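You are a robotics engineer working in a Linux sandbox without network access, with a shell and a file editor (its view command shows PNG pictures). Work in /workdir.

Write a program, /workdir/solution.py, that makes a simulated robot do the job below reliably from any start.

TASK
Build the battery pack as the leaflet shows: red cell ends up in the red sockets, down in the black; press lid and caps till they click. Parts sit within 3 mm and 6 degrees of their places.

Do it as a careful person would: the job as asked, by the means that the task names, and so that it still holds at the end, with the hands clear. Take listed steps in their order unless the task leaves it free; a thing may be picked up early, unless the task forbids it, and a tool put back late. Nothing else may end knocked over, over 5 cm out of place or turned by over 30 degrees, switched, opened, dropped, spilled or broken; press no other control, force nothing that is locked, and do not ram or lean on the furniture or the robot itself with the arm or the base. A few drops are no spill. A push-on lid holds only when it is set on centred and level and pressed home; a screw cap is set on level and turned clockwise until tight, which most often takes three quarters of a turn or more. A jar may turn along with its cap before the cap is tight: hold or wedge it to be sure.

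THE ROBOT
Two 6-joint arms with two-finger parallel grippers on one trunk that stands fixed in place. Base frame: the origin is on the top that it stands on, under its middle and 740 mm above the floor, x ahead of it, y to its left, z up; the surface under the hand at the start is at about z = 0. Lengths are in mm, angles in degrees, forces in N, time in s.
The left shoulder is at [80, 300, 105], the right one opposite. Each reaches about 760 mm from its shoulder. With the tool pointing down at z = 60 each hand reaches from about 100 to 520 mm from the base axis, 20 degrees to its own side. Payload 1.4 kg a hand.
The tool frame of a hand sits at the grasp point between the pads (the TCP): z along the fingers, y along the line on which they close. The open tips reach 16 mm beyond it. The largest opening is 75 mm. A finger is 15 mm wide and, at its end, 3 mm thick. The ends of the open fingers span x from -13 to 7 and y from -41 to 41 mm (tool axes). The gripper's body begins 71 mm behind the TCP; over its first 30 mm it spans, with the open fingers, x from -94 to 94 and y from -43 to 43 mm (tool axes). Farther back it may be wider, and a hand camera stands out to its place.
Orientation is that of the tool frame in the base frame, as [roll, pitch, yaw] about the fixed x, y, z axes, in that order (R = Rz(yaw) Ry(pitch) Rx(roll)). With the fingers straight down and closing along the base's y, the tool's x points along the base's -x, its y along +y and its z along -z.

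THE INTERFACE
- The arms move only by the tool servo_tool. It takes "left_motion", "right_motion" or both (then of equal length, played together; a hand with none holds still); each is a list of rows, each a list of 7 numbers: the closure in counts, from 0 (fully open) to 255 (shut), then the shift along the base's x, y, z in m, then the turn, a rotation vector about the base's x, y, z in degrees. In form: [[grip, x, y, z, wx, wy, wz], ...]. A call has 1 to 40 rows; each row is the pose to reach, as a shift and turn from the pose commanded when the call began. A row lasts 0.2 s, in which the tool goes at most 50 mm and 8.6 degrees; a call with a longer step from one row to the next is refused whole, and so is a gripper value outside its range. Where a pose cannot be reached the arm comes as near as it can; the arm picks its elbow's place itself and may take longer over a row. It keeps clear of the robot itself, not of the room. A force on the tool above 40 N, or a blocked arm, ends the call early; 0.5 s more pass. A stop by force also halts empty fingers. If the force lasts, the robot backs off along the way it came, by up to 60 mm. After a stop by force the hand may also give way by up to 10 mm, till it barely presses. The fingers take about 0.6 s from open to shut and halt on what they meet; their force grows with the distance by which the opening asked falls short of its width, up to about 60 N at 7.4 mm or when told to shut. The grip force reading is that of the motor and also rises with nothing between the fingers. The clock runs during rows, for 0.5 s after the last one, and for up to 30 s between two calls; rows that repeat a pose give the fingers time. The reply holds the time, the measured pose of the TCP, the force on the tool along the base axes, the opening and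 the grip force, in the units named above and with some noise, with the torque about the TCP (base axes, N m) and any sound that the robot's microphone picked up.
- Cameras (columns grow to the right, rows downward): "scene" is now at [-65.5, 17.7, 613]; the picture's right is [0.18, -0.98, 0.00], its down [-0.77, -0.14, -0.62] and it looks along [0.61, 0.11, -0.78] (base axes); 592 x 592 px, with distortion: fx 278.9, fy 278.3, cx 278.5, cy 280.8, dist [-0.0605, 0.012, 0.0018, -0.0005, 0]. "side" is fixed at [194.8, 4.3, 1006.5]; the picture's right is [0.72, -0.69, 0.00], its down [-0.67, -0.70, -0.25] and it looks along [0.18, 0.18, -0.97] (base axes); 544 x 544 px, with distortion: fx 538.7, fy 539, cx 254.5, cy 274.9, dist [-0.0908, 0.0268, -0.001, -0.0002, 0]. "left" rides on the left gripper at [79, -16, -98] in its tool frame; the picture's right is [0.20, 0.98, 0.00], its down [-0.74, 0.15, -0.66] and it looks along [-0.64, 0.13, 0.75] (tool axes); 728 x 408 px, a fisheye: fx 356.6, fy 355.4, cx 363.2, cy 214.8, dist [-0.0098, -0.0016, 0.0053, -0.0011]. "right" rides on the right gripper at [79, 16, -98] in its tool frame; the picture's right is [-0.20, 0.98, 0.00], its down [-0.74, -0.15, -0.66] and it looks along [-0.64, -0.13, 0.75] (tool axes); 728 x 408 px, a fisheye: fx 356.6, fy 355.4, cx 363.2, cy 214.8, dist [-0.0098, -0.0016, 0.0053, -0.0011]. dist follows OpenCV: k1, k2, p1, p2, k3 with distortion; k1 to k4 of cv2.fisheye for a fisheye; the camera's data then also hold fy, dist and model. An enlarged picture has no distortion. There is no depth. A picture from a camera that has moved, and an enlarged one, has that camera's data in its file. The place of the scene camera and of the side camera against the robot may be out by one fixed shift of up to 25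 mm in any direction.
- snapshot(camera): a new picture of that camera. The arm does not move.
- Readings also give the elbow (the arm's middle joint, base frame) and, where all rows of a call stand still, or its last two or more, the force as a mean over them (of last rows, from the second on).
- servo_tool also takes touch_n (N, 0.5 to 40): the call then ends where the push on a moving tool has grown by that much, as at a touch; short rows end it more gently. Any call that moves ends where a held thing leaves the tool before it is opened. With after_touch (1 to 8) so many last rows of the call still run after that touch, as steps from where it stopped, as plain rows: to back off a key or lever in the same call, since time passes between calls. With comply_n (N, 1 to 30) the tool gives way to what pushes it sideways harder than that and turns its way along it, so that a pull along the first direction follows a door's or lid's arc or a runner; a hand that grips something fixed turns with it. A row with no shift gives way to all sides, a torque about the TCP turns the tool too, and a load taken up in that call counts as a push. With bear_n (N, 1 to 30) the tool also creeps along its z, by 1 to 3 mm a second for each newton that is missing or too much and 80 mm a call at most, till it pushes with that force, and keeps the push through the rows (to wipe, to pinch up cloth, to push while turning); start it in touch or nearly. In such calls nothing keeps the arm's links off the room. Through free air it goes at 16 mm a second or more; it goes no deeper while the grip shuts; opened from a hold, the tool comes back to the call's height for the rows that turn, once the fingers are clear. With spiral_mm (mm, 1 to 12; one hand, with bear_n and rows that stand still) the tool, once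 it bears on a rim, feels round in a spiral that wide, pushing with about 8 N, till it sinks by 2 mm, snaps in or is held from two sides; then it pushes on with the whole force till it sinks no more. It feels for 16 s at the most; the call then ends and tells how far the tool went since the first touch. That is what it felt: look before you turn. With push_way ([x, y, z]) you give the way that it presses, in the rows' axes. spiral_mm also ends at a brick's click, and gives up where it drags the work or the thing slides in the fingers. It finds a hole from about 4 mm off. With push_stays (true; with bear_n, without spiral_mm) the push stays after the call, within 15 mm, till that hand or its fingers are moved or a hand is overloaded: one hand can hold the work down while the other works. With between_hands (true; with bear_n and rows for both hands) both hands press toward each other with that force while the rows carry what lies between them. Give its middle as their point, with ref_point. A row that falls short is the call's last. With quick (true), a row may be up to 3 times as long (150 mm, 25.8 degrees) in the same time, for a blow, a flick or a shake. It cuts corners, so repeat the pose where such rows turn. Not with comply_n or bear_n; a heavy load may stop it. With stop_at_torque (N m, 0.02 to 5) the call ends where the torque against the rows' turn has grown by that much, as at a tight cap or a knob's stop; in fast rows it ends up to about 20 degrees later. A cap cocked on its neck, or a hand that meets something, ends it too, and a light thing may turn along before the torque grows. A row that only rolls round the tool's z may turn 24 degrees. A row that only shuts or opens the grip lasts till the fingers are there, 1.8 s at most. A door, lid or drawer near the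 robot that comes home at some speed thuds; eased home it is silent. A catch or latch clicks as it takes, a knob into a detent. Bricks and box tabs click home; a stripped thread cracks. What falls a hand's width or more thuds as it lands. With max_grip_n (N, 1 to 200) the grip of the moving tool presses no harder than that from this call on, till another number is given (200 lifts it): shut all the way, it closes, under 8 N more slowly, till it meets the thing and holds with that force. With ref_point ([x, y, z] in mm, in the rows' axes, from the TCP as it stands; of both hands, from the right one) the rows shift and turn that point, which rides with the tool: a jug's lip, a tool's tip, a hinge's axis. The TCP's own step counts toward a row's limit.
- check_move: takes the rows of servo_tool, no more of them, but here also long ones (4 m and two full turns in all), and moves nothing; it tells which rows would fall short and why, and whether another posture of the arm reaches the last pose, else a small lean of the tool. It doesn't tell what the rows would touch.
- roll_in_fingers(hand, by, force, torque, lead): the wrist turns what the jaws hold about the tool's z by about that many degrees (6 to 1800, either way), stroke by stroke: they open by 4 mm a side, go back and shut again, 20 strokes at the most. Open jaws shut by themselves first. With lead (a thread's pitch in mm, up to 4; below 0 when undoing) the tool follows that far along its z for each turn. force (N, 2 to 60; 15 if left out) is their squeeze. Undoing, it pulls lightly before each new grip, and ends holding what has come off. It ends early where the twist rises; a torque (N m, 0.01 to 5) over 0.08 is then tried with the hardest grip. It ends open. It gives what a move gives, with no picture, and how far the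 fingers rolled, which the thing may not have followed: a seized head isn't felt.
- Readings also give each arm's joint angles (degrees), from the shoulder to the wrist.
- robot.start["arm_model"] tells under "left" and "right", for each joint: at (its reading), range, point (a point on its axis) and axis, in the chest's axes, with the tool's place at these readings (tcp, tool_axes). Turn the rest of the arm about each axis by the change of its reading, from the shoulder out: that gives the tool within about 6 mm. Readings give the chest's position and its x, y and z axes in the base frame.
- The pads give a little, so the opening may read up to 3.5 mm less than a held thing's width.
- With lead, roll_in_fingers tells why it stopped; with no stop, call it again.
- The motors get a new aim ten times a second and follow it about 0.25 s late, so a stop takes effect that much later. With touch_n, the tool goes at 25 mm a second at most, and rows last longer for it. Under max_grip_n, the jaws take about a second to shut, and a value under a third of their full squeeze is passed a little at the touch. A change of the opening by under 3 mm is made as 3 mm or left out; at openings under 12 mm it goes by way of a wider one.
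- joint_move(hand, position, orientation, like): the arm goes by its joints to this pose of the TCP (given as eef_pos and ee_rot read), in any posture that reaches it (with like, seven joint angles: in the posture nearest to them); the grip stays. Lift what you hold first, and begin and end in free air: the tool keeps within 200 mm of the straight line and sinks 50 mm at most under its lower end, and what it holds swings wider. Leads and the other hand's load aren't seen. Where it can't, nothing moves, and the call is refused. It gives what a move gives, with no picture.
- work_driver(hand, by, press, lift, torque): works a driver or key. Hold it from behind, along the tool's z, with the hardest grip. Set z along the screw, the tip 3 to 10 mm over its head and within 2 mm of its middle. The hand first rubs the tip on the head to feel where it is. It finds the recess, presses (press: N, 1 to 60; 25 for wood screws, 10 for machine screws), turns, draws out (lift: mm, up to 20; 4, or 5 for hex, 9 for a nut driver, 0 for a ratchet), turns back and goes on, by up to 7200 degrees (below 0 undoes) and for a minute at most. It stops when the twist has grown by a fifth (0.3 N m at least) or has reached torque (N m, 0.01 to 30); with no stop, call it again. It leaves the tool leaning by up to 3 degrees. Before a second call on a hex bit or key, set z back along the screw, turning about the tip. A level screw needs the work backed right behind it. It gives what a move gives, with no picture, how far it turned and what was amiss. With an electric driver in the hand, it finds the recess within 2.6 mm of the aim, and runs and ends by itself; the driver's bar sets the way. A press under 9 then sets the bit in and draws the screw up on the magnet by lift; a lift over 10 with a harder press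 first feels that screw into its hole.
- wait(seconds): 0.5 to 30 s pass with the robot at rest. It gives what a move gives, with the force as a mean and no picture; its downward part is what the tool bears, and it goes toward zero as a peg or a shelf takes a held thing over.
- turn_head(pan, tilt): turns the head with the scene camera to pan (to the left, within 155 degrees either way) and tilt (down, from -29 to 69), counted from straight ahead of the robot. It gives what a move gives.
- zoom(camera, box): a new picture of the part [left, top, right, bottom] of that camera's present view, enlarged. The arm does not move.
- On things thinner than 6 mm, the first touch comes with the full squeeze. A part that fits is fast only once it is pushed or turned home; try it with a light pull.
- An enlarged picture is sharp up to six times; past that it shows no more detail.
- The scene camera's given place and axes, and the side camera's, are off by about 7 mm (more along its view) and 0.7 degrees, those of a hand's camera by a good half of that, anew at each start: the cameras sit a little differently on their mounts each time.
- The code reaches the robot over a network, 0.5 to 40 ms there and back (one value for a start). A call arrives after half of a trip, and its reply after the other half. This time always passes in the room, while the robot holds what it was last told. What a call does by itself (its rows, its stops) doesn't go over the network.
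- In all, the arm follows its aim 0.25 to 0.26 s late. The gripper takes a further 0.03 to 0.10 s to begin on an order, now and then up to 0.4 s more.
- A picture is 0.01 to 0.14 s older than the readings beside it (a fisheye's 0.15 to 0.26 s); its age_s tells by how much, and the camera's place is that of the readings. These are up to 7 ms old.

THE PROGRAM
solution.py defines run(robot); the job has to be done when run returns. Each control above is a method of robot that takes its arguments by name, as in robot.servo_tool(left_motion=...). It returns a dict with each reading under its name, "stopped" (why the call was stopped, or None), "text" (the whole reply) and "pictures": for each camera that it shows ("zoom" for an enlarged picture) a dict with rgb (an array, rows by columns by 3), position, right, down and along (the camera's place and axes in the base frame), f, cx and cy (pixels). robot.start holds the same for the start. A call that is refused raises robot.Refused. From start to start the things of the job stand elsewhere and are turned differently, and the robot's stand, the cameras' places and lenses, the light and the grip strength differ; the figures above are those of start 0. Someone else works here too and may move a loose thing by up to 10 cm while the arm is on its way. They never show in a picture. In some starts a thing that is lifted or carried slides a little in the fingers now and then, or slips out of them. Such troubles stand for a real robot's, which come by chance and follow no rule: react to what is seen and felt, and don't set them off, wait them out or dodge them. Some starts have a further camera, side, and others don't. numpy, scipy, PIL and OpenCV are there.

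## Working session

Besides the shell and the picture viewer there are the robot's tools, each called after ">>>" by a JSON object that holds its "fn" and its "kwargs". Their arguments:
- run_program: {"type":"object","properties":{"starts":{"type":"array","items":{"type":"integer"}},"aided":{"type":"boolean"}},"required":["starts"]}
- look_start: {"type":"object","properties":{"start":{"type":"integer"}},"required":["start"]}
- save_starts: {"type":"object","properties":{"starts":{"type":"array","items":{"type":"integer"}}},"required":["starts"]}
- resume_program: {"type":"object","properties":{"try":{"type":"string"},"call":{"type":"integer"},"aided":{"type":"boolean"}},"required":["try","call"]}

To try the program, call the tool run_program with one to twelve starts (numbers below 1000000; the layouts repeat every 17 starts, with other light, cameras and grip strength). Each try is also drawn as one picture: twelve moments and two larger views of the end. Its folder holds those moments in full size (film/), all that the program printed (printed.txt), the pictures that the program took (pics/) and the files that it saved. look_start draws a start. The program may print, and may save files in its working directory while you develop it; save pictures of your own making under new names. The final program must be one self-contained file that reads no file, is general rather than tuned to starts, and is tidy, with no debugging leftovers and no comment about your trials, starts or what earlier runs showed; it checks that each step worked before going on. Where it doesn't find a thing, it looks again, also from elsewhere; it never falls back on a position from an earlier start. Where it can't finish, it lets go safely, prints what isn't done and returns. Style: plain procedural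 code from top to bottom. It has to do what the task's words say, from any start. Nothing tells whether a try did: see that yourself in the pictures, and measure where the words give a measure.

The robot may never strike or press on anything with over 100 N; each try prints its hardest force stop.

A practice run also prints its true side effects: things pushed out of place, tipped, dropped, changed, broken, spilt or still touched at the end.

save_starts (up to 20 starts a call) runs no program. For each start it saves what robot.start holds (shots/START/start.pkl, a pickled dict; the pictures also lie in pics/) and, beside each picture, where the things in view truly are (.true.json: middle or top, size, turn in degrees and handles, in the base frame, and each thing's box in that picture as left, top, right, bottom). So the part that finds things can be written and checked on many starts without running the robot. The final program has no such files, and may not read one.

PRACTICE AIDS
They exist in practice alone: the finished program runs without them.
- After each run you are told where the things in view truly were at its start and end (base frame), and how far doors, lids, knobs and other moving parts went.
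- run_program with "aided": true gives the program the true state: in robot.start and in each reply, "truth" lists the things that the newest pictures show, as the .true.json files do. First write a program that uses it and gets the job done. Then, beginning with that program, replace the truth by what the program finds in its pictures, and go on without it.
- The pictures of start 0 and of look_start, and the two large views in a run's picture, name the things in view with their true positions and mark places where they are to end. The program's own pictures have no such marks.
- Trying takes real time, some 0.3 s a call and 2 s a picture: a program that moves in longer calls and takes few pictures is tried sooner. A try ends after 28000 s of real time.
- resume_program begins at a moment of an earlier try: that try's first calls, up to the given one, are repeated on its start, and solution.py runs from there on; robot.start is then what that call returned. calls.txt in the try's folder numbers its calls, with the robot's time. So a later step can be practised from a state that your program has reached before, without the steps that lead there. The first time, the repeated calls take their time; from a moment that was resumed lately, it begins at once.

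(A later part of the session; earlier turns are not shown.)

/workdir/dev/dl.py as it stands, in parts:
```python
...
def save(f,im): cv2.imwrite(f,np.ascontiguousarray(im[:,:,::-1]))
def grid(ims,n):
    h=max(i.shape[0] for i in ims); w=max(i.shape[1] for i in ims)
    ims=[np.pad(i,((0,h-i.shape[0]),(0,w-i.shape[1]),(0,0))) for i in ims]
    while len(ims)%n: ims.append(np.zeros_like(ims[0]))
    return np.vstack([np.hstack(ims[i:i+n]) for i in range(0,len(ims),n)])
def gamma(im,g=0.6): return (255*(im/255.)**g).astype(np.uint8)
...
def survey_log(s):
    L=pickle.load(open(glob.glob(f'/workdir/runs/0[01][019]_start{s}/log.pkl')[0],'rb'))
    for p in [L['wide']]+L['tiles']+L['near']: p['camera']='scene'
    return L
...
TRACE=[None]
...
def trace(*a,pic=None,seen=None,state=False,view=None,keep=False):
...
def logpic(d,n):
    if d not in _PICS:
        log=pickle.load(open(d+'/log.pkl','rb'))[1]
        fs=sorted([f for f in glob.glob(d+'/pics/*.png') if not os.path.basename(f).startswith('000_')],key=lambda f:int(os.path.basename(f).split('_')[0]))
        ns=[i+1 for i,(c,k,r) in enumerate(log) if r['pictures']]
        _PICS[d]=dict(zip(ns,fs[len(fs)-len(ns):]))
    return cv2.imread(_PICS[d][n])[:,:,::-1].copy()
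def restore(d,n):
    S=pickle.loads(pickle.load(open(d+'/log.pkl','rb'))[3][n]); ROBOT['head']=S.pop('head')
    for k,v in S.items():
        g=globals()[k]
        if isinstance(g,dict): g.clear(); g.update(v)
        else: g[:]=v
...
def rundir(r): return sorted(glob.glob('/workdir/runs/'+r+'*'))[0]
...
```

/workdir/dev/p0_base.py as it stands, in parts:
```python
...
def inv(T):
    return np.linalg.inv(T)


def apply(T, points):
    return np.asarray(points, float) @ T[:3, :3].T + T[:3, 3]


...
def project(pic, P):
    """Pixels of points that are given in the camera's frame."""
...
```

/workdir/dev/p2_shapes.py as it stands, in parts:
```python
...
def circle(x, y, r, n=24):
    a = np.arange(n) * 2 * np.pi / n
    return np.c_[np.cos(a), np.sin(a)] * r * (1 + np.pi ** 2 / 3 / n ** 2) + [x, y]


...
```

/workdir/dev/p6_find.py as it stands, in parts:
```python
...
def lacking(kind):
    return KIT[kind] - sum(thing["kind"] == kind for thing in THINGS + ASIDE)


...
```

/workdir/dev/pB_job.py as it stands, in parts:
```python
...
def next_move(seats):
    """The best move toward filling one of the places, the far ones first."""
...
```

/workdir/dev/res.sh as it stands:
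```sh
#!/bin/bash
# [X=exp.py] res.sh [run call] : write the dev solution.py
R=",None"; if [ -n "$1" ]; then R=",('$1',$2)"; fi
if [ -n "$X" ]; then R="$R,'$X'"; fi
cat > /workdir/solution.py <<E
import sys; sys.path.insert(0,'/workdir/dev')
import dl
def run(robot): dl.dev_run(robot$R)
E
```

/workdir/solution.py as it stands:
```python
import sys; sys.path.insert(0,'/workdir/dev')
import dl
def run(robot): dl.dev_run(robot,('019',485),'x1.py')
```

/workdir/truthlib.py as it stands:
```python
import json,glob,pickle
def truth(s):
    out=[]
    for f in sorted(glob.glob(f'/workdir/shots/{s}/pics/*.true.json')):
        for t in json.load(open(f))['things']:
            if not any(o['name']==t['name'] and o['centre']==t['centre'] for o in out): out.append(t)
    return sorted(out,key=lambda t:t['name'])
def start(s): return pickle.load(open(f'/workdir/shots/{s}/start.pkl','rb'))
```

View /tmp/a.png

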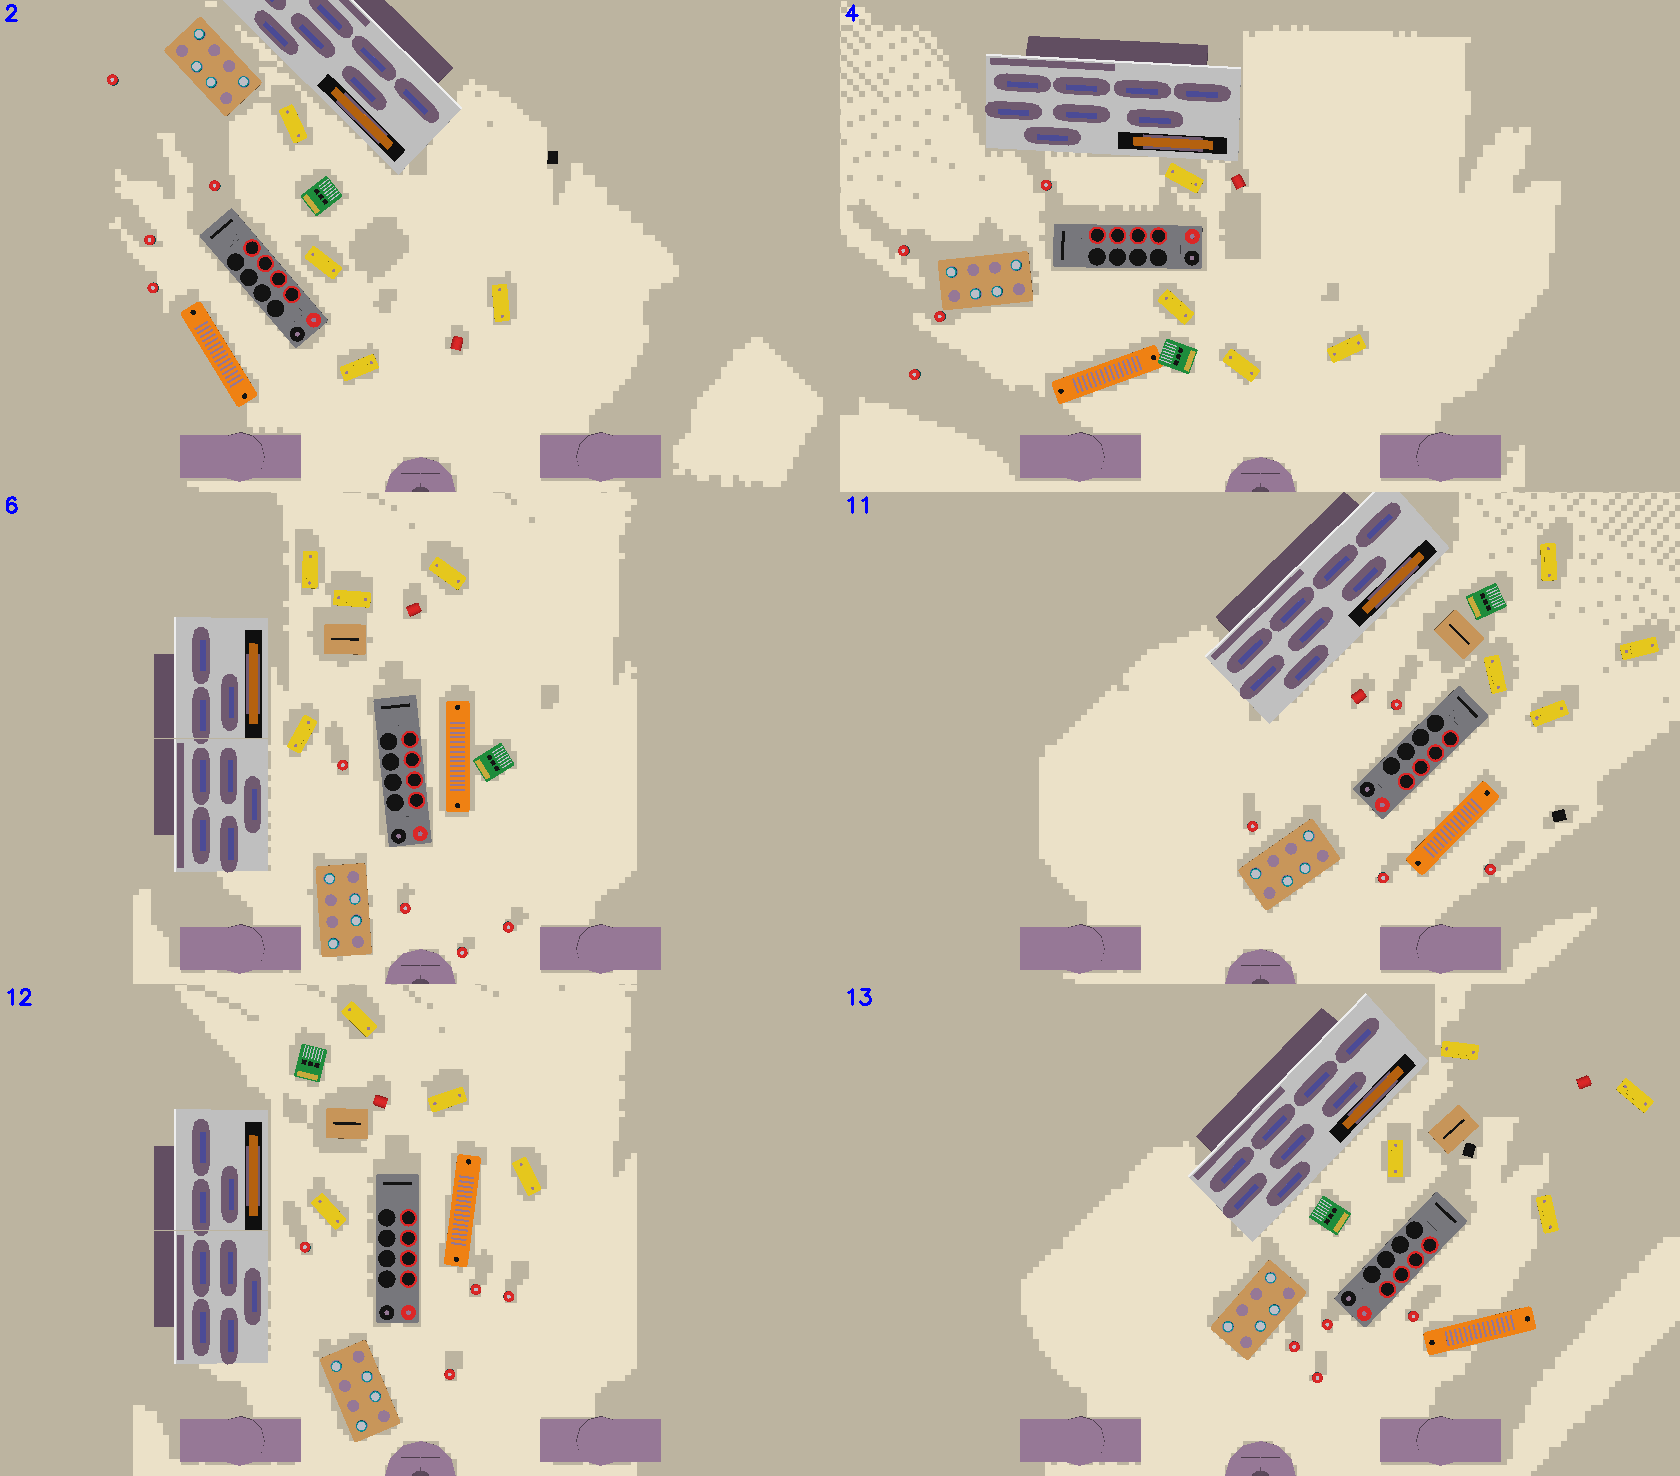

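```bash
cd /workdir/dev; grep -l 'found' t*.py; cat t13.py | head -50; python3 - <<'E'
from dl import *
L=survey_log(6); print(L.keys(), len(L['tiles']), len(L['near']), L['start']['head pan, tilt'], L['wide']['rgb'].shape)
save('/tmp/a.png',grid([survey_log(s)['wide']['rgb'] for s in (1,6,12)]+[survey_log(s)['start']['pictures']['scene']['rgb'] for s in (1,6,12)],3))
E
```

```text
t12.py
t14.py
from dl import *
import time
starts=[int(a) for a in sys.argv[1:]]
if len(starts)<5: TRACE[0]=sys.stdout
ims=[]
for s in starts:
    reset(); BARE[:]=False; d=start(s); begin(d); t0=time.time()
    w=d['pictures']['scene']; w['camera']='scene'; w['step']=2; develop(w,eye_of(w),whole_scene())
    find_in(w,['leaflet'],0.25)
    print(s,w['white'],named('leaflet') and (named('leaflet')['T'][:3,3],round(yaw_of(named('leaflet')['T']))),flush=True)
    v=votes_of(w); im=np.clip(128+127*v['votes'][...,[PAINT['white'],PAINT['ink'],PAINT['orange']]],0,255).astype(np.uint8)
    ims+=[overlay(w,eye_of(w),whole_scene(),[0]) if THINGS else w['rgb'],cv2.resize(im,None,fx=2,fy=2)]
save('/tmp/a.png',grid([i[:400] for i in ims[0:6:2]+ims[1:6:2]],3))
dict_keys(['start', 'tiles', 'near', 'truth', 'wide']) 6 16 [1.3, 55.5] (592, 592, 3)
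```

View /tmp/a.png

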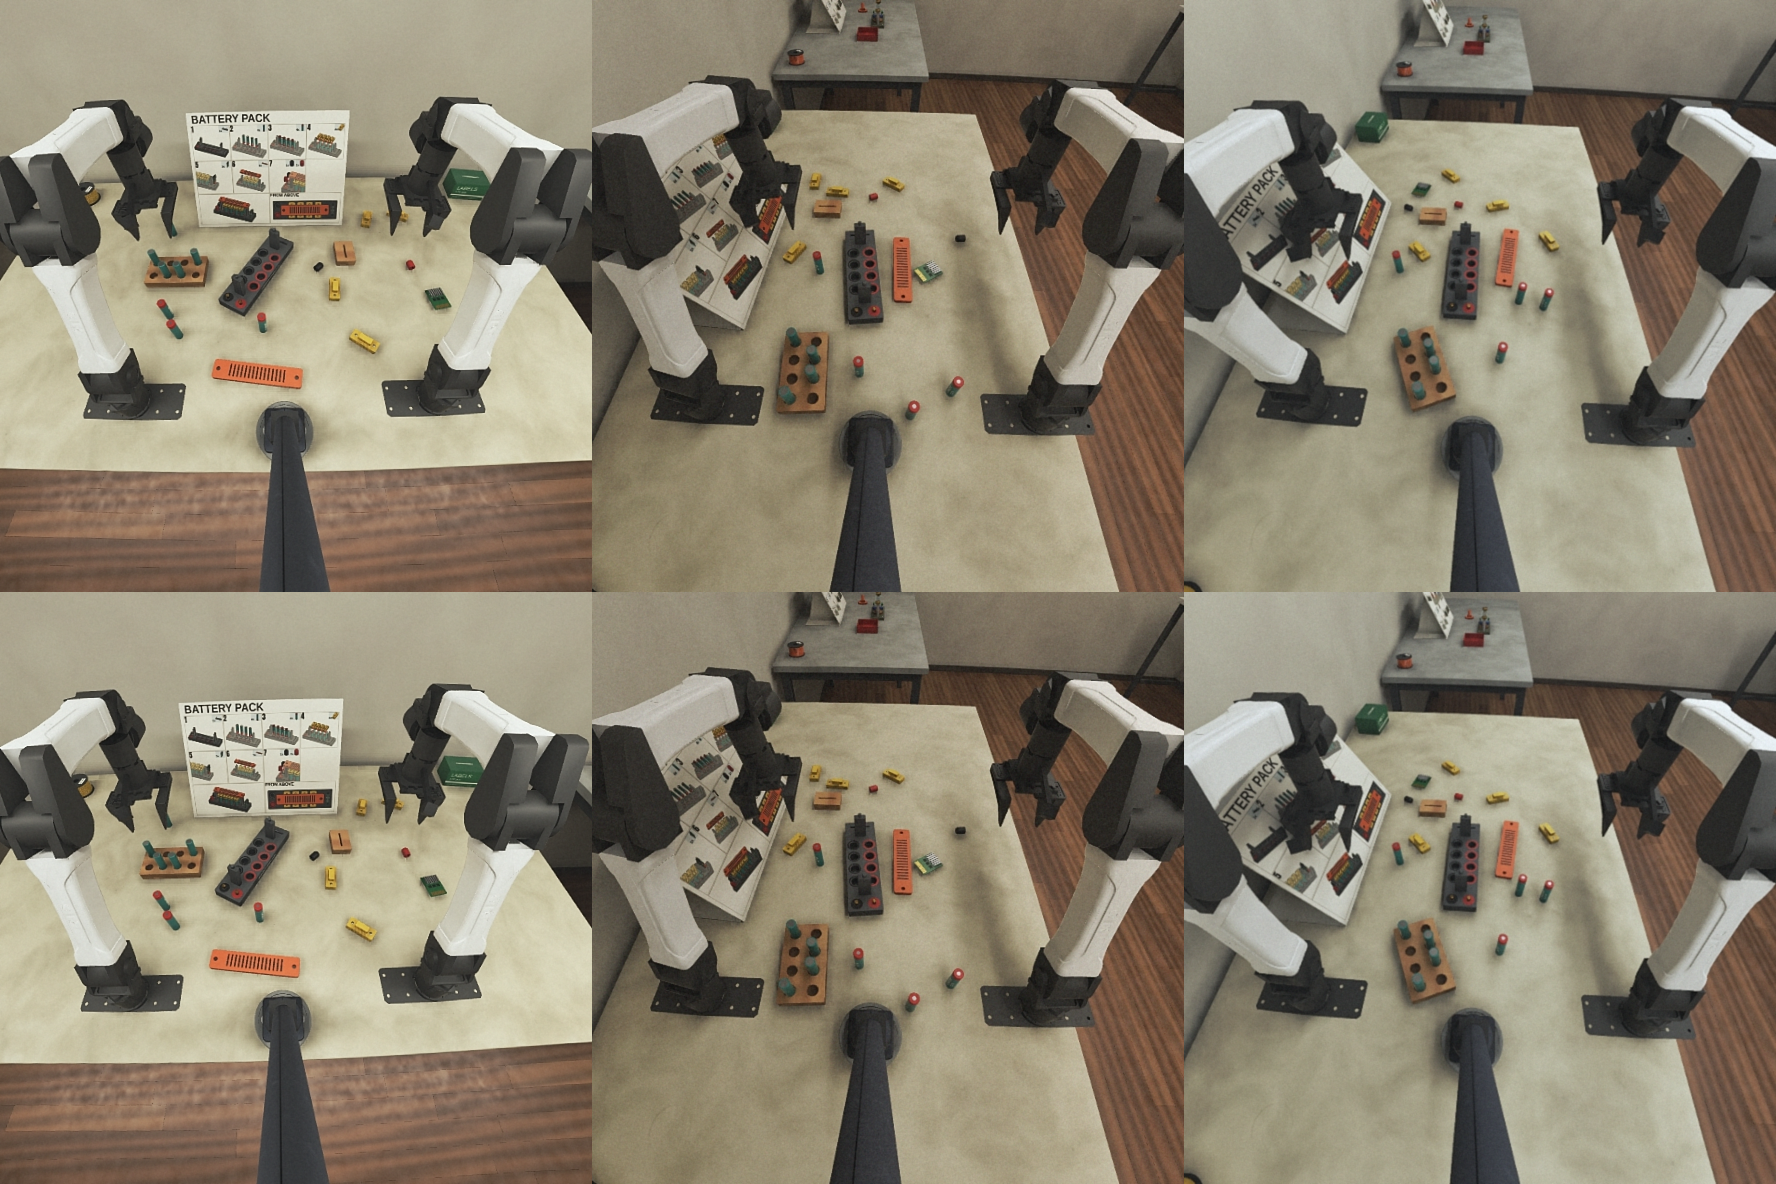

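```bash
cd /workdir/dev; cat > x0.py <<'E'
def work():
    trace('state',keep=True); print({k:lacking(k) for k in KIT if lacking(k)})
E
X=x0.py ./res.sh
```

```text
(no output)
```

>>> {"fn": "run_program", "kwargs": {"starts": [35,19,21,23,28,29,30], "aided": true}}

```text
start 35: the program ran to its end; ended at 52 s after 18 calls; force stops 0; side effects: none; picture: runs/021_start35/film.png
truly, at the start (base frame, mm): cell holder middle [372.0, 58.0, 48.0], turned -30.0 degrees; pack cell middle [216.0, 44.0, 33.0], turned -14.0 degrees; pack cell middle [524.0, 312.0, 33.0], turned 179.0 degrees; pack cell middle [253.0, 267.0, 33.0], turned 33.0 degrees; pack cell middle [202.0, 235.0, 33.0], turned 160.0 degrees; pack cell middle [398.0, 324.0, 38.0], turned -90.0 degrees; pack cell middle [358.0, 288.0, 38.0], turned -90.0 degrees; pack cell middle [358.0, 252.0, 38.0], turned -90.0 degrees; pack cell middle [398.0, 216.0, 38.0], turned -90.0 degrees; contact bridge middle [320.0, -130.0, 12.0], turned 83.0 degrees; contact bridge middle [569.0, -258.0, 12.0], turned 72.0 degrees; contact bridge middle [180.0, -180.0, 12.0], turned 143.0 degrees; contact bridge middle [586.0, -357.0, 12.0], turned 148.0 degrees; balancer board middle [287.0, -381.0, 7.0], turned 10.0 degrees; pack lid middle [113.0, 54.0, 5.0], turned -97.0 degrees; red terminal cap middle [391.0, -340.0, 9.0], turned 97.0 degrees
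truly, at the end (base frame, mm): cell holder middle [372.0, 58.0, 48.0], turned -30.0 degrees; pack cell middle [216.0, 44.0, 33.0], turned -14.0 degrees; pack cell middle [524.0, 312.0, 33.0], turned 179.0 degrees; pack cell middle [253.0, 267.0, 33.0], turned 33.0 degrees; pack cell middle [202.0, 235.0, 33.0], turned 160.0 degrees; pack cell middle [398.0, 324.0, 38.0], turned -90.0 degrees; pack cell middle [358.0, 288.0, 38.0], turned -90.0 degrees; pack cell middle [358.0, 252.0, 38.0], turned -90.0 degrees; pack cell middle [398.0, 216.0, 38.0], turned -90.0 degrees; contact bridge middle [320.0, -130.0, 12.0], turned 83.0 degrees; contact bridge middle [569.0, -258.0, 12.0], turned 72.0 degrees; contact bridge middle [180.0, -180.0, 12.0], turned 143.0 degrees; contact bridge middle [586.0, -357.0, 12.0], turned 148.0 degrees; balancer board middle [287.0, -381.0, 7.0], turned 10.0 degrees; pack lid middle [113.0, 54.0, 5.0], turned -97.0 degrees; red terminal cap middle [391.0, -340.0, 9.0], turned 97.0 degrees
{}
calls 18 real 107 clock 25.0

start 19: the program ran to its end; ended at 44 s after 20 calls; force stops 0; side effects: none; picture: runs/021_start19/film.png
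truly, at the start (base frame, mm): cell holder middle [357.0, 261.0, 48.0], turned 41.0 degrees; pack cell middle [687.0, 512.0, 33.0], turned -96.0 degrees; pack cell middle [511.0, 342.0, 33.0], turned -5.0 degrees; pack cell middle [421.0, 450.0, 33.0], turned 39.0 degrees; pack cell middle [341.0, 445.0, 33.0], turned 5.0 degrees; pack cell middle [763.0, 368.0, 38.0], turned -137.0 degrees; pack cell middle [709.0, 372.0, 38.0], turned -137.0 degrees; pack cell middle [683.0, 348.0, 38.0], turned -137.0 degrees; pack cell middle [684.0, 294.0, 38.0], turned -137.0 degrees; contact bridge middle [614.0, 212.0, 12.0], turned -65.0 degrees; contact bridge middle [383.0, 162.0, 12.0], turned -38.0 degrees; contact bridge middle [316.0, -134.0, 12.0], turned 95.0 degrees; contact bridge middle [208.0, 102.0, 12.0], turned 22.0 degrees; balancer board middle [494.0, 165.0, 7.0], turned -52.0 degrees; pack lid middle [231.0, 336.0, 5.0], turned 32.0 degrees; red terminal cap middle [249.0, -61.0, 9.0], turned 76.0 degrees
truly, at the end (base frame, mm): cell holder middle [357.0, 261.0, 48.0], turned 41.0 degrees; pack cell middle [687.0, 512.0, 33.0], turned -96.0 degrees; pack cell middle [511.0, 342.0, 33.0], turned -5.0 degrees; pack cell middle [421.0, 450.0, 33.0], turned 39.0 degrees; pack cell middle [341.0, 445.0, 33.0], turned 5.0 degrees; pack cell middle [763.0, 368.0, 38.0], turned -137.0 degrees; pack cell middle [709.0, 372.0, 38.0], turned -137.0 degrees; pack cell middle [683.0, 348.0, 38.0], turned -137.0 degrees; pack cell middle [684.0, 294.0, 38.0], turned -137.0 degrees; contact bridge middle [614.0, 212.0, 12.0], turned -65.0 degrees; contact bridge middle [383.0, 162.0, 12.0], turned -38.0 degrees; contact bridge middle [316.0, -134.0, 12.0],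 turned 95.0 degrees; contact bridge middle [208.0, 102.0, 12.0], turned 22.0 degrees; balancer board middle [494.0, 165.0, 7.0], turned -52.0 degrees; pack lid middle [231.0, 336.0, 5.0], turned 32.0 degrees; red terminal cap middle [249.0, -61.0, 9.0], turned 76.0 degrees
{}
calls 20 real 90 clock 22.1

start 21: the program ran to its end; ended at 63 s after 23 calls; force stops 0; side effects: none; picture: runs/021_start21/film.png
truly, at the start (base frame, mm): cell holder middle [410.0, 221.0, 48.0], turned 89.0 degrees; pack cell middle [512.0, 356.0, 33.0], turned 83.0 degrees; pack cell middle [197.0, 575.0, 33.0], turned 67.0 degrees; pack cell middle [403.0, 593.0, 33.0], turned 1.0 degrees; pack cell middle [294.0, 533.0, 33.0], turned 109.0 degrees; pack cell middle [367.0, 514.0, 38.0], turned -84.0 degrees; pack cell middle [331.0, 474.0, 38.0], turned -84.0 degrees; pack cell middle [335.0, 438.0, 38.0], turned -84.0 degrees; pack cell middle [379.0, 406.0, 38.0], turned -84.0 degrees; contact bridge middle [240.0, -143.0, 12.0], turned -155.0 degrees; contact bridge middle [309.0, 141.0, 12.0], turned -42.0 degrees; contact bridge middle [524.0, 127.0, 12.0], turned 151.0 degrees; contact bridge middle [212.0, 32.0, 12.0], turned -37.0 degrees; balancer board middle [227.0, 138.0, 9.0], turned 70.0 degrees; pack lid middle [197.0, 255.0, 5.0], turned -70.0 degrees; red terminal cap middle [518.0, 37.0, 9.0], turned 116.0 degrees
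truly, at the end (base frame, mm): cell holder middle [410.0, 221.0, 48.0], turned 89.0 degrees; pack cell middle [512.0, 356.0, 33.0], turned 83.0 degrees; pack cell middle [197.0, 575.0, 33.0], turned 67.0 degrees; pack cell middle [403.0, 593.0, 33.0], turned 1.0 degrees; pack cell middle [294.0, 533.0, 33.0], turned 109.0 degrees; pack cell middle [367.0, 514.0, 38.0], turned -84.0 degrees; pack cell middle [331.0, 474.0, 38.0], turned -84.0 degrees; pack cell middle [335.0, 438.0, 38.0], turned -84.0 degrees; pack cell middle [379.0, 406.0, 38.0], turned -84.0 degrees; contact bridge middle [240.0, -143.0, 12.0], turned -155.0 degrees; contact bridge middle [309.0, 141.0, 12.0], turned -42.0 degrees; contact bridge middle [524.0, 127.0, 12.0], turned 151.0 degrees; contact bridge middle [212.0, 32.0, 12.0], turned -37.0 degrees; balancer board middle [227.0, 138.0, 9.0], turned 70.0 degrees; pack lid middle [197.0, 255.0, 5.0], turned -70.0 degrees; red terminal cap middle [518.0, 37.0, 9.0], turned 116.0 degrees
{'cell': 2}
calls 23 real 135 clock 55.7

start 23: the program ran to its end; ended at 49 s after 15 calls; force stops 0; side effects: none; picture: runs/021_start23/film.png
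truly, at the start (base frame, mm): cell holder middle [356.0, 30.0, 48.0], turned 6.0 degrees; pack cell middle [96.0, -146.0, 33.0], turned -139.0 degrees; pack cell middle [366.0, 129.0, 33.0], turned -123.0 degrees; pack cell middle [128.0, 25.0, 33.0], turned -127.0 degrees; pack cell middle [54.0, -69.0, 33.0], turned 107.0 degrees; pack cell middle [69.0, 145.0, 38.0], turned 4.0 degrees; pack cell middle [107.0, 107.0, 38.0], turned 4.0 degrees; pack cell middle [143.0, 109.0, 38.0], turned 4.0 degrees; pack cell middle [177.0, 151.0, 38.0], turned 4.0 degrees; contact bridge middle [417.0, 197.0, 12.0], turned 61.0 degrees; contact bridge middle [643.0, 114.0, 12.0], turned 176.0 degrees; contact bridge middle [691.0, 184.0, 12.0], turned -91.0 degrees; contact bridge middle [685.0, -45.0, 12.0], turned -36.0 degrees; balancer board middle [370.0, -122.0, 7.0], turned -58.0 degrees; pack lid middle [380.0, -62.0, 5.0], turned 0.0 degrees; red terminal cap middle [625.0, 11.0, 9.0], turned 23.0 degrees
truly, at the end (base frame, mm): cell holder middle [356.0, 30.0, 48.0], turned 6.0 degrees; pack cell middle [96.0, -146.0, 33.0], turned -139.0 degrees; pack cell middle [366.0, 129.0, 33.0], turned -123.0 degrees; pack cell middle [128.0, 25.0, 33.0], turned -127.0 degrees; pack cell middle [54.0, -69.0, 33.0], turned 107.0 degrees; pack cell middle [69.0, 145.0, 38.0], turned 4.0 degrees; pack cell middle [107.0, 107.0, 38.0], turned 4.0 degrees; pack cell middle [143.0, 109.0, 38.0], turned 4.0 degrees; pack cell middle [177.0, 151.0, 38.0], turned 4.0 degrees; contact bridge middle [417.0, 197.0, 12.0], turned 61.0 degrees; contact bridge middle [643.0, 114.0, 12.0], turned 176.0 degrees; contact bridge middle [691.0, 184.0, 12.0], turned -91.0 degrees;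 contact bridge middle [685.0, -45.0, 12.0], turned -36.0 degrees; balancer board middle [370.0, -122.0, 7.0], turned -58.0 degrees; pack lid middle [380.0, -62.0, 5.0], turned 0.0 degrees; red terminal cap middle [625.0, 11.0, 9.0], turned 23.0 degrees
{}
calls 15 real 101 clock 18.3

start 28: the program ran to its end; ended at 31 s after 10 calls; force stops 0; side effects: none; picture: runs/021_start28/film.png
truly, at the start (base frame, mm): cell holder middle [387.0, -267.0, 48.0], turned -46.0 degrees; pack cell middle [192.0, -382.0, 33.0], turned -9.0 degrees; pack cell middle [466.0, -226.0, 33.0], turned 140.0 degrees; pack cell middle [178.0, -204.0, 33.0], turned -1.0 degrees; pack cell middle [264.0, 13.0, 33.0], turned -69.0 degrees; pack cell middle [185.0, 8.0, 38.0], turned -55.0 degrees; pack cell middle [173.0, -45.0, 38.0], turned -55.0 degrees; pack cell middle [194.0, -74.0, 38.0], turned -55.0 degrees; pack cell middle [248.0, -80.0, 38.0], turned -55.0 degrees; contact bridge middle [560.0, -631.0, 12.0], turned -166.0 degrees; contact bridge middle [517.0, -391.0, 12.0], turned 103.0 degrees; contact bridge middle [452.0, -481.0, 12.0], turned -159.0 degrees; contact bridge middle [704.0, -480.0, 12.0], turned -88.0 degrees; balancer board middle [638.0, -376.0, 7.0], turned -65.0 degrees; pack lid middle [261.0, -320.0, 5.0], turned -45.0 degrees; red terminal cap middle [480.0, -164.0, 9.0], turned 36.0 degrees
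truly, at the end (base frame, mm): cell holder middle [387.0, -267.0, 48.0], turned -46.0 degrees; pack cell middle [192.0, -382.0, 33.0], turned -9.0 degrees; pack cell middle [466.0, -226.0, 33.0], turned 140.0 degrees; pack cell middle [178.0, -204.0, 33.0], turned -1.0 degrees; pack cell middle [264.0, 13.0, 33.0], turned -69.0 degrees; pack cell middle [185.0, 8.0, 38.0], turned -55.0 degrees; pack cell middle [173.0, -45.0, 38.0], turned -55.0 degrees; pack cell middle [194.0, -74.0, 38.0], turned -55.0 degrees; pack cell middle [248.0, -80.0, 38.0], turned -55.0 degrees; contact bridge middle [560.0, -631.0, 12.0], turned -166.0 degrees; contact bridge middle [517.0, -391.0, 12.0], turned 103.0 degrees; contact bridge middle [452.0, -481.0, 12.0], turned -159.0 degrees; contact bridge middle [704.0, -480.0, 12.0], turned -88.0 degrees; balancer board middle [638.0, -376.0, 7.0], turned -65.0 degrees; pack lid middle [261.0, -320.0, 5.0], turned -45.0 degrees; red terminal cap middle [480.0, -164.0, 9.0], turned 36.0 degrees
{}
calls 10 real 74 clock 14.0

start 29: the program ran to its end; ended at 54 s after 17 calls; force stops 0; side effects: none; picture: runs/021_start29/film.png
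truly, at the start (base frame, mm): cell holder middle [380.0, 38.0, 48.0], turned 0.0 degrees; pack cell middle [300.0, -147.0, 33.0], turned -124.0 degrees; pack cell middle [171.0, -49.0, 33.0], turned -156.0 degrees; pack cell middle [382.0, 192.0, 33.0], turned 84.0 degrees; pack cell middle [312.0, -92.0, 33.0], turned -180.0 degrees; pack cell middle [85.0, 98.0, 38.0], turned 23.0 degrees; pack cell middle [134.0, 75.0, 38.0], turned 23.0 degrees; pack cell middle [167.0, 89.0, 38.0], turned 23.0 degrees; pack cell middle [184.0, 140.0, 38.0], turned 23.0 degrees; contact bridge middle [762.0, 102.0, 12.0], turned -45.0 degrees; contact bridge middle [628.0, -45.0, 12.0], turned -161.0 degrees; contact bridge middle [442.0, 153.0, 12.0], turned -48.0 degrees; contact bridge middle [500.0, -177.0, 12.0], turned -64.0 degrees; balancer board middle [689.0, 183.0, 7.0], turned -14.0 degrees; pack lid middle [443.0, -70.0, 5.0], turned -7.0 degrees; red terminal cap middle [625.0, 67.0, 9.0], turned 162.0 degrees
truly, at the end (base frame, mm): cell holder middle [380.0, 38.0, 48.0], turned 0.0 degrees; pack cell middle [300.0, -147.0, 33.0], turned -124.0 degrees; pack cell middle [171.0, -49.0, 33.0], turned -156.0 degrees; pack cell middle [382.0, 192.0, 33.0], turned 84.0 degrees; pack cell middle [312.0, -92.0, 33.0], turned -180.0 degrees; pack cell middle [85.0, 98.0, 38.0], turned 23.0 degrees; pack cell middle [134.0, 75.0, 38.0], turned 23.0 degrees; pack cell middle [167.0, 89.0, 38.0], turned 23.0 degrees; pack cell middle [184.0, 140.0, 38.0], turned 23.0 degrees; contact bridge middle [762.0, 102.0, 12.0], turned -45.0 degrees; contact bridge middle [628.0, -45.0, 12.0], turned -161.0 degrees; contact bridge middle [442.0, 153.0, 12.0], turned -48.0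 degrees; contact bridge middle [500.0, -177.0, 12.0], turned -64.0 degrees; balancer board middle [689.0, 183.0, 7.0], turned -14.0 degrees; pack lid middle [443.0, -70.0, 5.0], turned -7.0 degrees; red terminal cap middle [625.0, 67.0, 9.0], turned 162.0 degrees
{}
calls 17 real 110 clock 16.7

start 30: the program ran to its end; ended at 44 s after 15 calls; force stops 0; side effects: none; picture: runs/021_start30/film.png
truly, at the start (base frame, mm): cell holder middle [361.0, -234.0, 48.0], turned -44.0 degrees; pack cell middle [254.0, -111.0, 33.0], turned 8.0 degrees; pack cell middle [267.0, -254.0, 33.0], turned 74.0 degrees; pack cell middle [165.0, -95.0, 33.0], turned 10.0 degrees; pack cell middle [217.0, -56.0, 33.0], turned -3.0 degrees; pack cell middle [250.0, 54.0, 38.0], turned -41.0 degrees; pack cell middle [251.0, 0.0, 38.0], turned -41.0 degrees; pack cell middle [278.0, -23.0, 38.0], turned -41.0 degrees; pack cell middle [331.0, -17.0, 38.0], turned -41.0 degrees; contact bridge middle [530.0, -225.0, 12.0], turned 90.0 degrees; contact bridge middle [437.0, -478.0, 12.0], turned -77.0 degrees; contact bridge middle [710.0, -332.0, 12.0], turned 173.0 degrees; contact bridge middle [635.0, -624.0, 12.0], turned -40.0 degrees; balancer board middle [435.0, -116.0, 7.0], turned 57.0 degrees; pack lid middle [243.0, -365.0, 5.0], turned -76.0 degrees; red terminal cap middle [657.0, -539.0, 9.0], turned 21.0 degrees
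truly, at the end (base frame, mm): cell holder middle [361.0, -234.0, 48.0], turned -44.0 degrees; pack cell middle [254.0, -111.0, 33.0], turned 8.0 degrees; pack cell middle [267.0, -254.0, 33.0], turned 74.0 degrees; pack cell middle [165.0, -95.0, 33.0], turned 10.0 degrees; pack cell middle [217.0, -56.0, 33.0], turned -3.0 degrees; pack cell middle [250.0, 54.0, 38.0], turned -41.0 degrees; pack cell middle [251.0, 0.0, 38.0], turned -41.0 degrees; pack cell middle [278.0, -23.0, 38.0], turned -41.0 degrees; pack cell middle [331.0, -17.0, 38.0], turned -41.0 degrees; contact bridge middle [530.0, -225.0, 12.0], turned 90.0 degrees; contact bridge middle [437.0, -478.0, 12.0], turned -77.0 degrees; contact bridge middle [710.0, -332.0, 12.0], turned 173.0 degrees; contact bridge middle [635.0, -624.0, 12.0], turned -40.0 degrees; balancer board middle [435.0, -116.0, 7.0], turned 57.0 degrees; pack lid middle [243.0, -365.0, 5.0], turned -76.0 degrees; red terminal cap middle [657.0, -539.0, 9.0], turned 21.0 degrees
{}
calls 15 real 103 clock 19.2
```

```bash
cd /workdir/dev; ls -d --full-time -l ../runs/021*/trace.txt | awk '{print $7,$9}'; python3 - <<'E'
import re
s=open('sim.py').read()
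i=s.index('LEAF='); j=s.index('RGB=')
s=s[:i]+'''def state_dir(s):
    ds=[d for d in sorted(glob.glob('/workdir/runs/*_start*')) if int(d.split('/')[-1][:3])>=14 and int(d.split('start')[1])%17==s and os.path.exists(d+'/log.pkl')]
    for d in ds[::-1]:
        L=pickle.load(open(d+'/log.pkl','rb'))
        if len(L)>3 and L[3] and L[1][0][0]!='none': return d,min(L[3])
def layout(s):
    restore(*state_dir(s))
'''+s[j:]
open('sim.py','w').write(s)
E
python3 sim.py 2 4 6 11 12 13; for s in 35 19 21 23 28 29 30; do grep -h -A1 "survey" ../runs/021_start$s/trace.txt | cut -c1-300 | tr '\n' ' '; grep -h "guess leaflet" ../runs/021_start$s/trace.txt | cut -c1-200; done
```

```text
07:17:51.100628111 ../runs/021_start19/trace.txt
07:18:10.672628111 ../runs/021_start21/trace.txt
07:18:05.088628111 ../runs/021_start23/trace.txt
07:17:14.896628111 ../runs/021_start28/trace.txt
07:18:14.908628111 ../runs/021_start29/trace.txt
07:17:43.600628111 ../runs/021_start30/trace.txt
07:17:47.720628111 ../runs/021_start35/trace.txt
[18] survey {}     TRUTH  [3] guess leaflet [533.83  23.75  17.39] area [59371.09] edges [0.72] colour [0.73] shown [1.]
[20] survey {}     TRUTH cell err [ 2.9  7.7 -0.7] true [763.0, 368.0, 38.0] tilt 180 | cell 2 err [ 2.3  7.  -0.6] true [709.0, 372.0, 38.0] tilt 180 [3] guess leaflet [683.95 179.25  15.99] area [14397.38] edges [0.8] colour [0.23] shown [1.]
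[23] survey {'cell': 2}     TRUTH cell 2 err [ 134.3 -100.5    4.3] true [197.0, 575.0, 33.0] tilt 0 | cell 2 err [ 37.3 -58.5   4.3] true [294.0, 533.0, 33.0] tilt 0 | cell 5 err [ 4.2  4.9 -5.5] true [367.0, 514.0, 38.0] tilt 180 | cell 3 err [ 1.7  8.6 -0.4] true [335.0, 438.0, 38.0] tilt 180 [3] guess leaflet [576.98 247.86  17.27] area [61157.04 37468.88] edges [0.82 0.64] colour [0.79 0.75] shown [1. 1.]
[15] survey {}     TRUTH  [3] guess leaflet [426.03 266.15   4.08] area [33986.48] edges [0.8] colour [0.75] shown [0.86]
[10] survey {}     TRUTH  [3] guess leaflet [ 576.33 -162.15   18.1 ] area [45811.] edges [0.83] colour [0.73] shown [1.]
[17] survey {}     TRUTH  [3] guess leaflet [410.3  270.61  -5.98] area [41397.05] edges [0.71] colour [0.84] shown [0.92]
[15] survey {}     TRUTH  [3] guess leaflet [ 547.89 -123.17   -3.22] area [48229.91] edges [0.7] colour [0.78] shown [1.]
```

View /tmp/a.png

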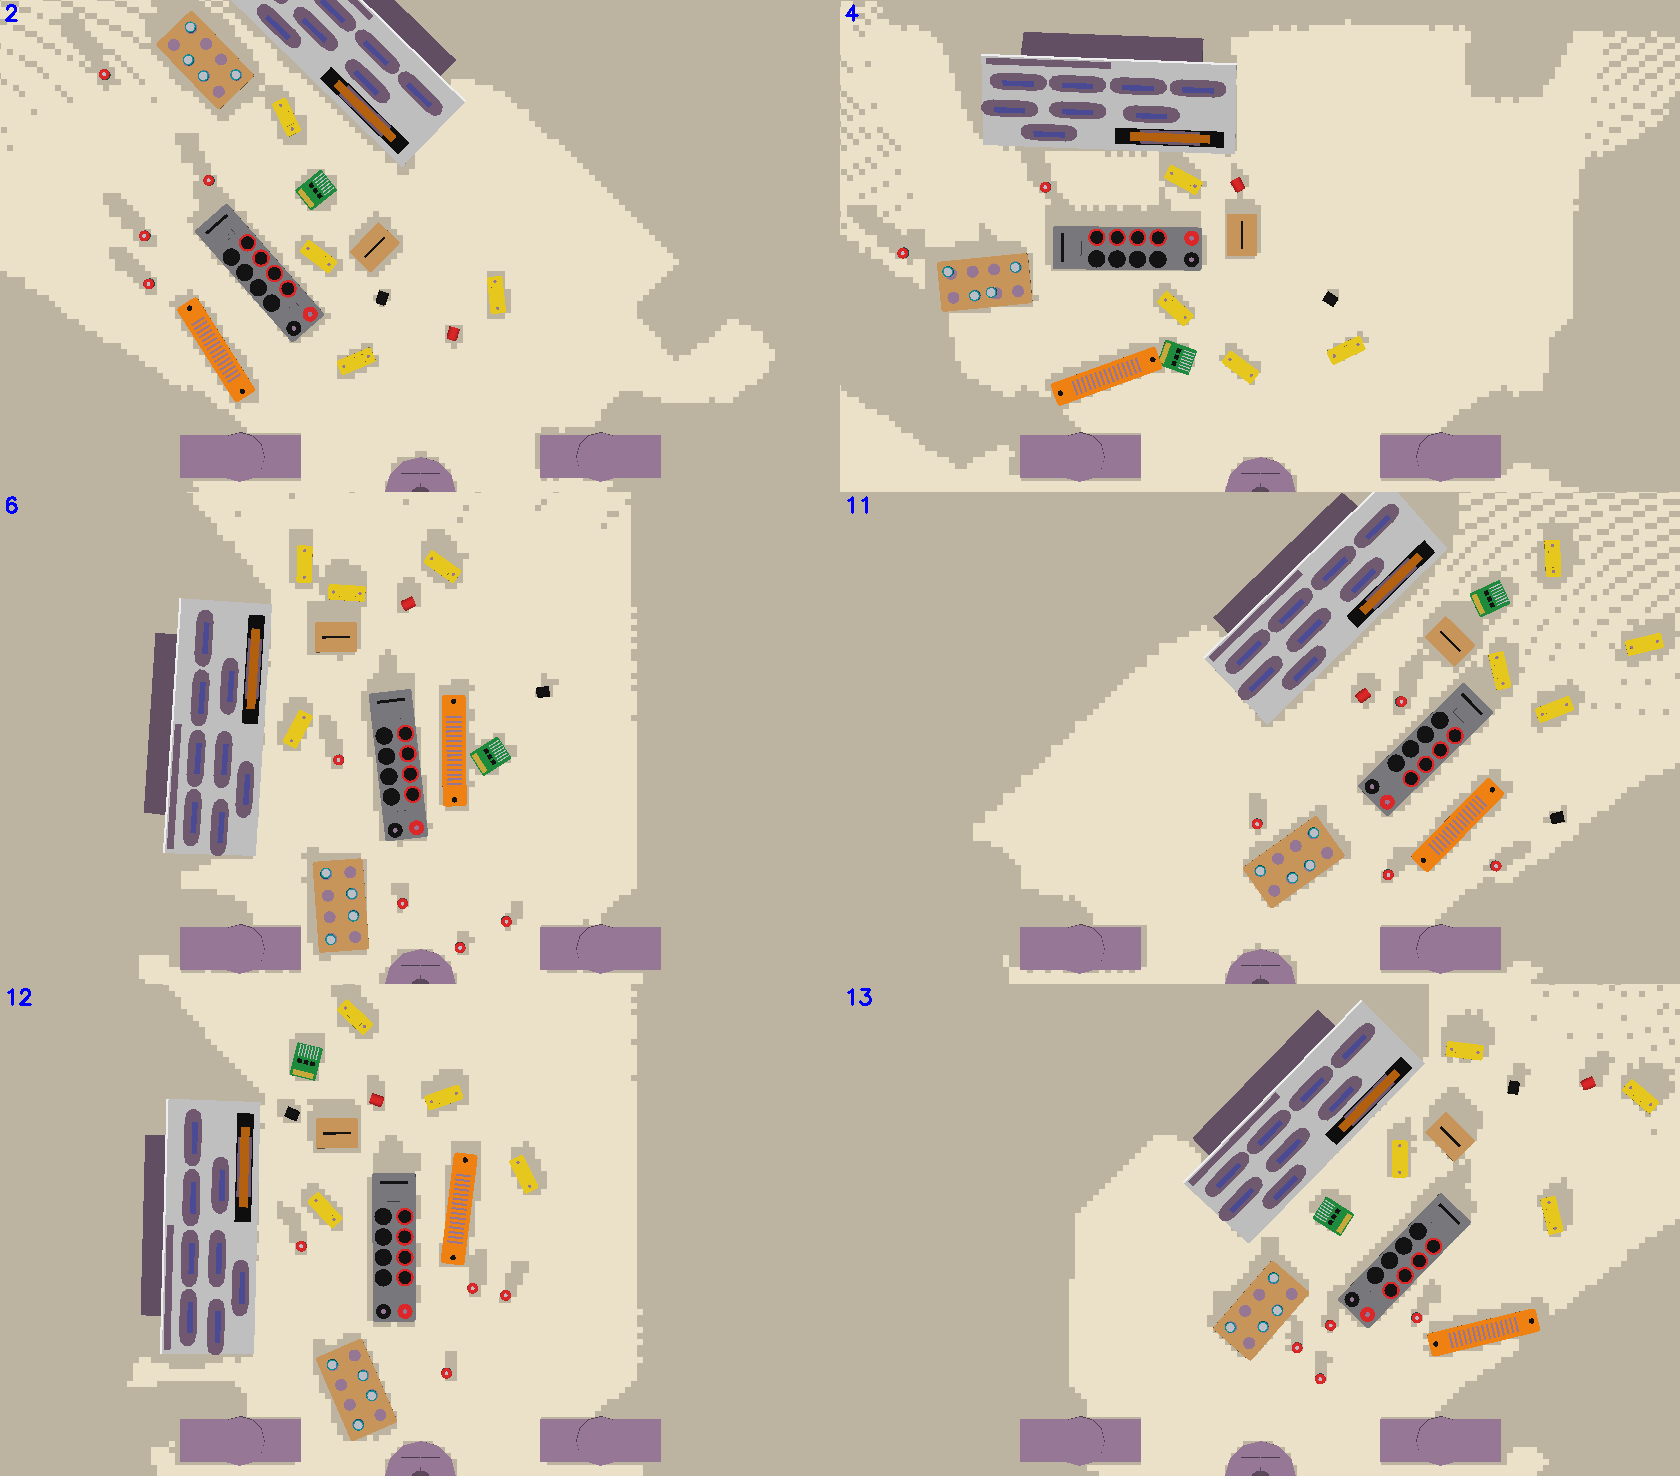

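```bash
cd /workdir/dev; cat > t14.py <<'E'
# offline: plan the whole job on surveyed layouts
from sim import *
import time
starts=[int(a) for a in sys.argv[1:]]
if len(starts)<2: TRACE[0]=sys.stdout
for s in starts:
    layout(s); t0=time.time(); out=[]; skip=set(); n=0
    for step in SEATS:
        todo=list(step)
        while todo:
            t1=time.time(); m=next_move(todo); n+=1
            if m is None or n>6:
                k=todo[0]['kind']; bad=[t for t in THINGS if t['kind']==k and not t['seat']]
                out.append(f'{k}:FAIL{[t["T"][:2,3].round() for t in bad]}'); x=todo.pop(0); n=0
                if bad: THINGS[:]=[t for t in THINGS if t is not bad[0]]
                continue
            t=m['start']['thing']; t['T']=m['to']; slow=f"<{time.time()-t1:.0f}s>" if time.time()-t1>8 else ''
            if 'seat' in m['goal']:
                t['seat']=m['goal']['seat']; todo=[x for x in todo if x['name']!=t['seat']]; n=0
                out.append(f"{t['kind'][:3]}{m['hand'][0].upper()}{m['cost']:.0f}{slow}")
            else: out.append(f"({m.get('way','')}{m['hand'][0].upper()}{m['cost']:.0f}{m['goal'].get('base','')}{slow})")
    print(s,round(time.time()-t0),' '.join(out),flush=True)
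E
export OMP_NUM_THREADS=1; (python3 t14.py 1 2 4 6 > /tmp/o1 &  python3 t14.py 11 12 13 > /tmp/o2; wait); cat /tmp/o1 /tmp/o2
```

```text
1 15 celL2 celL2 celL2 celL2 celL2 celL2 celL2 celL2 briR2 briR3 briL3 briR3 (R22) (R15stand) boaR4 lidL2 redR5 black_cap:FAIL[array([ 446., -730.])]
2 20 celL4 celL4 celL6 (L16<11s>) celL5 celL2 celL2 celL7 cell:FAIL[array([775., 382.])] briL2 briL2 briL3 briL3 (L21) (R14stand) boaL2 lidL2 redL4 blaL4
4 11 celL2 celL2 celL2 celL2 celL3 celL2 cell:FAIL[] cell:FAIL[] briL2 briL2 briL2 briL5 (L21) (R14stand) boaL3 lidL3 redL6 blaR5
6 20 celL2 celL2 celL2 celL2 celR2 celL2 celL2 celR2 briL2 briL5 briL8 bridge:FAIL[array([696., -37.])] (R22) (L15stand) boaL3 lidR2 red_cap:FAIL[array([634.,  20.])] (R12) blaL4
11 9 celR2 celR2 celR2 celR2 celR2 celR2 celR2 celR2 briR2 briR2 briR5 briR7 board:FAIL[array([ 631., -357.])] lidR2 redR5 (R12) blaL4
12 19 celL2 celL2 celL2 celL2 celL2 celL2 celR2 celR2 briL3 briR3 briR5 bridge:FAIL[array([765., 109.])] (L27) (L16stand) boaL3 lidR3 red_cap:FAIL[array([627.,  73.])] black_cap:FAIL[array([604., 214.])]
13 19 celR2 celR2 celR2 celR2 celR2 celR2 celR2 celR2 briR2 briR2 briR6 bridge:FAIL[array([ 709., -340.])] (R22) (R14stand) boaR3 lidR2 red_cap:FAIL[array([ 655., -546.])] (R14) blaL4
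```

```bash
cd /workdir/dev; cat crop.py; python3 - <<'E'
from dl import *
d=rundir('019'); st,log,V,S=pickle.load(open(d+'/log.pkl','rb'))
ims=[]
for name,ns in (('black_cap',[n for n in V if 563<=n<=628]),('red_cap',[n for n in V if 490<=n<=503])):
  for n in ns:
    v=V[n]; T=[T for nm,k,T in v['things'] if nm==name]
    if not T: continue
    T=T[0]; P=apply(inv(v['C']),T[:3,3]); pic=dict(v['meta'],rgb=logpic(d,n)); px=project(pic,P); s=22*pic['f']/np.linalg.norm(P)
    M=np.array([[2*s/150,0,px[0]-s],[0,2*s/150,px[1]-s]]); im=cv2.warpAffine(gamma(pic['rgb'],0.5),M,(150,150),flags=cv2.INTER_CUBIC|cv2.WARP_INVERSE_MAP)
    e=(project(pic,apply(inv(v['C'])@T,[0,0,-11]))-px+s)*75/s; cv2.circle(im,tuple(int(x) for x in e),1,(0,255,255),-1)
    cv2.putText(im,str(n),(2,12),0,0.4,(0,0,255)); ims.append(im)
save('/tmp/a.png',grid(ims,8))
E
```

```text
# crop.py run name count [half mm] [overlay]: the largest, most different views of a thing
from dl import *
if os.path.exists('/tmp/a.png'): os.remove('/tmp/a.png')
def views_of(d,name,V,least=0):
    out=[]
    for n,v in V.items():
        for nm,k,T in v['things']:
            if nm==name or (name.endswith('*') and k==name[:-1]):
                P=apply(inv(v['C'])@T,SHAPES[k]['middle']); px=project(v['meta'],P); h,w=(408,728) if v['meta']['camera']!='scene' else (592,592)
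                s=v['meta']['f']/np.linalg.norm(P)
                if P[2]>0 and 25<px[0]<w-25 and 25<px[1]<h-25 and s>least: out.append((s,n,nm,px,unit(apply(inv(T),v['C'][:3,3])-SHAPES[k]['middle'])))
    return sorted(out,key=lambda x:-x[0])
def diverse(o,count,deg=12):
    ch=[]
    for x in o:
        if all(angle(x[4],y[4])>deg for y in ch): ch.append(x)
    return ch[:count]
if __name__=='__main__':
    ims=[]; size=int(os.environ.get('PX',360))
    for r in sys.argv[1].split(','):
        d=rundir(r); V=pickle.load(open(d+'/log.pkl','rb'))[2]; half=float(sys.argv[4])
        for s,n,nm,px,_ in diverse(views_of(d,sys.argv[2],V),int(sys.argv[3])):
            pic,C,scene,names=load_view(d,n,V); z=size/(2*half*s)
            M=np.array([[z,0,size/2-z*px[0]],[0,z,size/2-z*px[1]]]); im=cv2.warpAffine(gamma(pic['rgb'],0.7),M,(size,size),flags=cv2.INTER_CUBIC)
            if len(sys.argv)>5:
                e=visible_edges(pic,C,scene,[names.index(nm)],2000)
                for u in (e['px']@M[:,:2].T+M[:,2] if e else []): cv2.circle(im,tuple(np.rint(u).astype(int)),1,(0,255,255),-1)
            cv2.putText(im,str(n),(4,14),0,0.5,(255,255,0)); ims.append(im)
    save('/tmp/a.png',grid(ims,int(os.environ.get('N',4))))
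```

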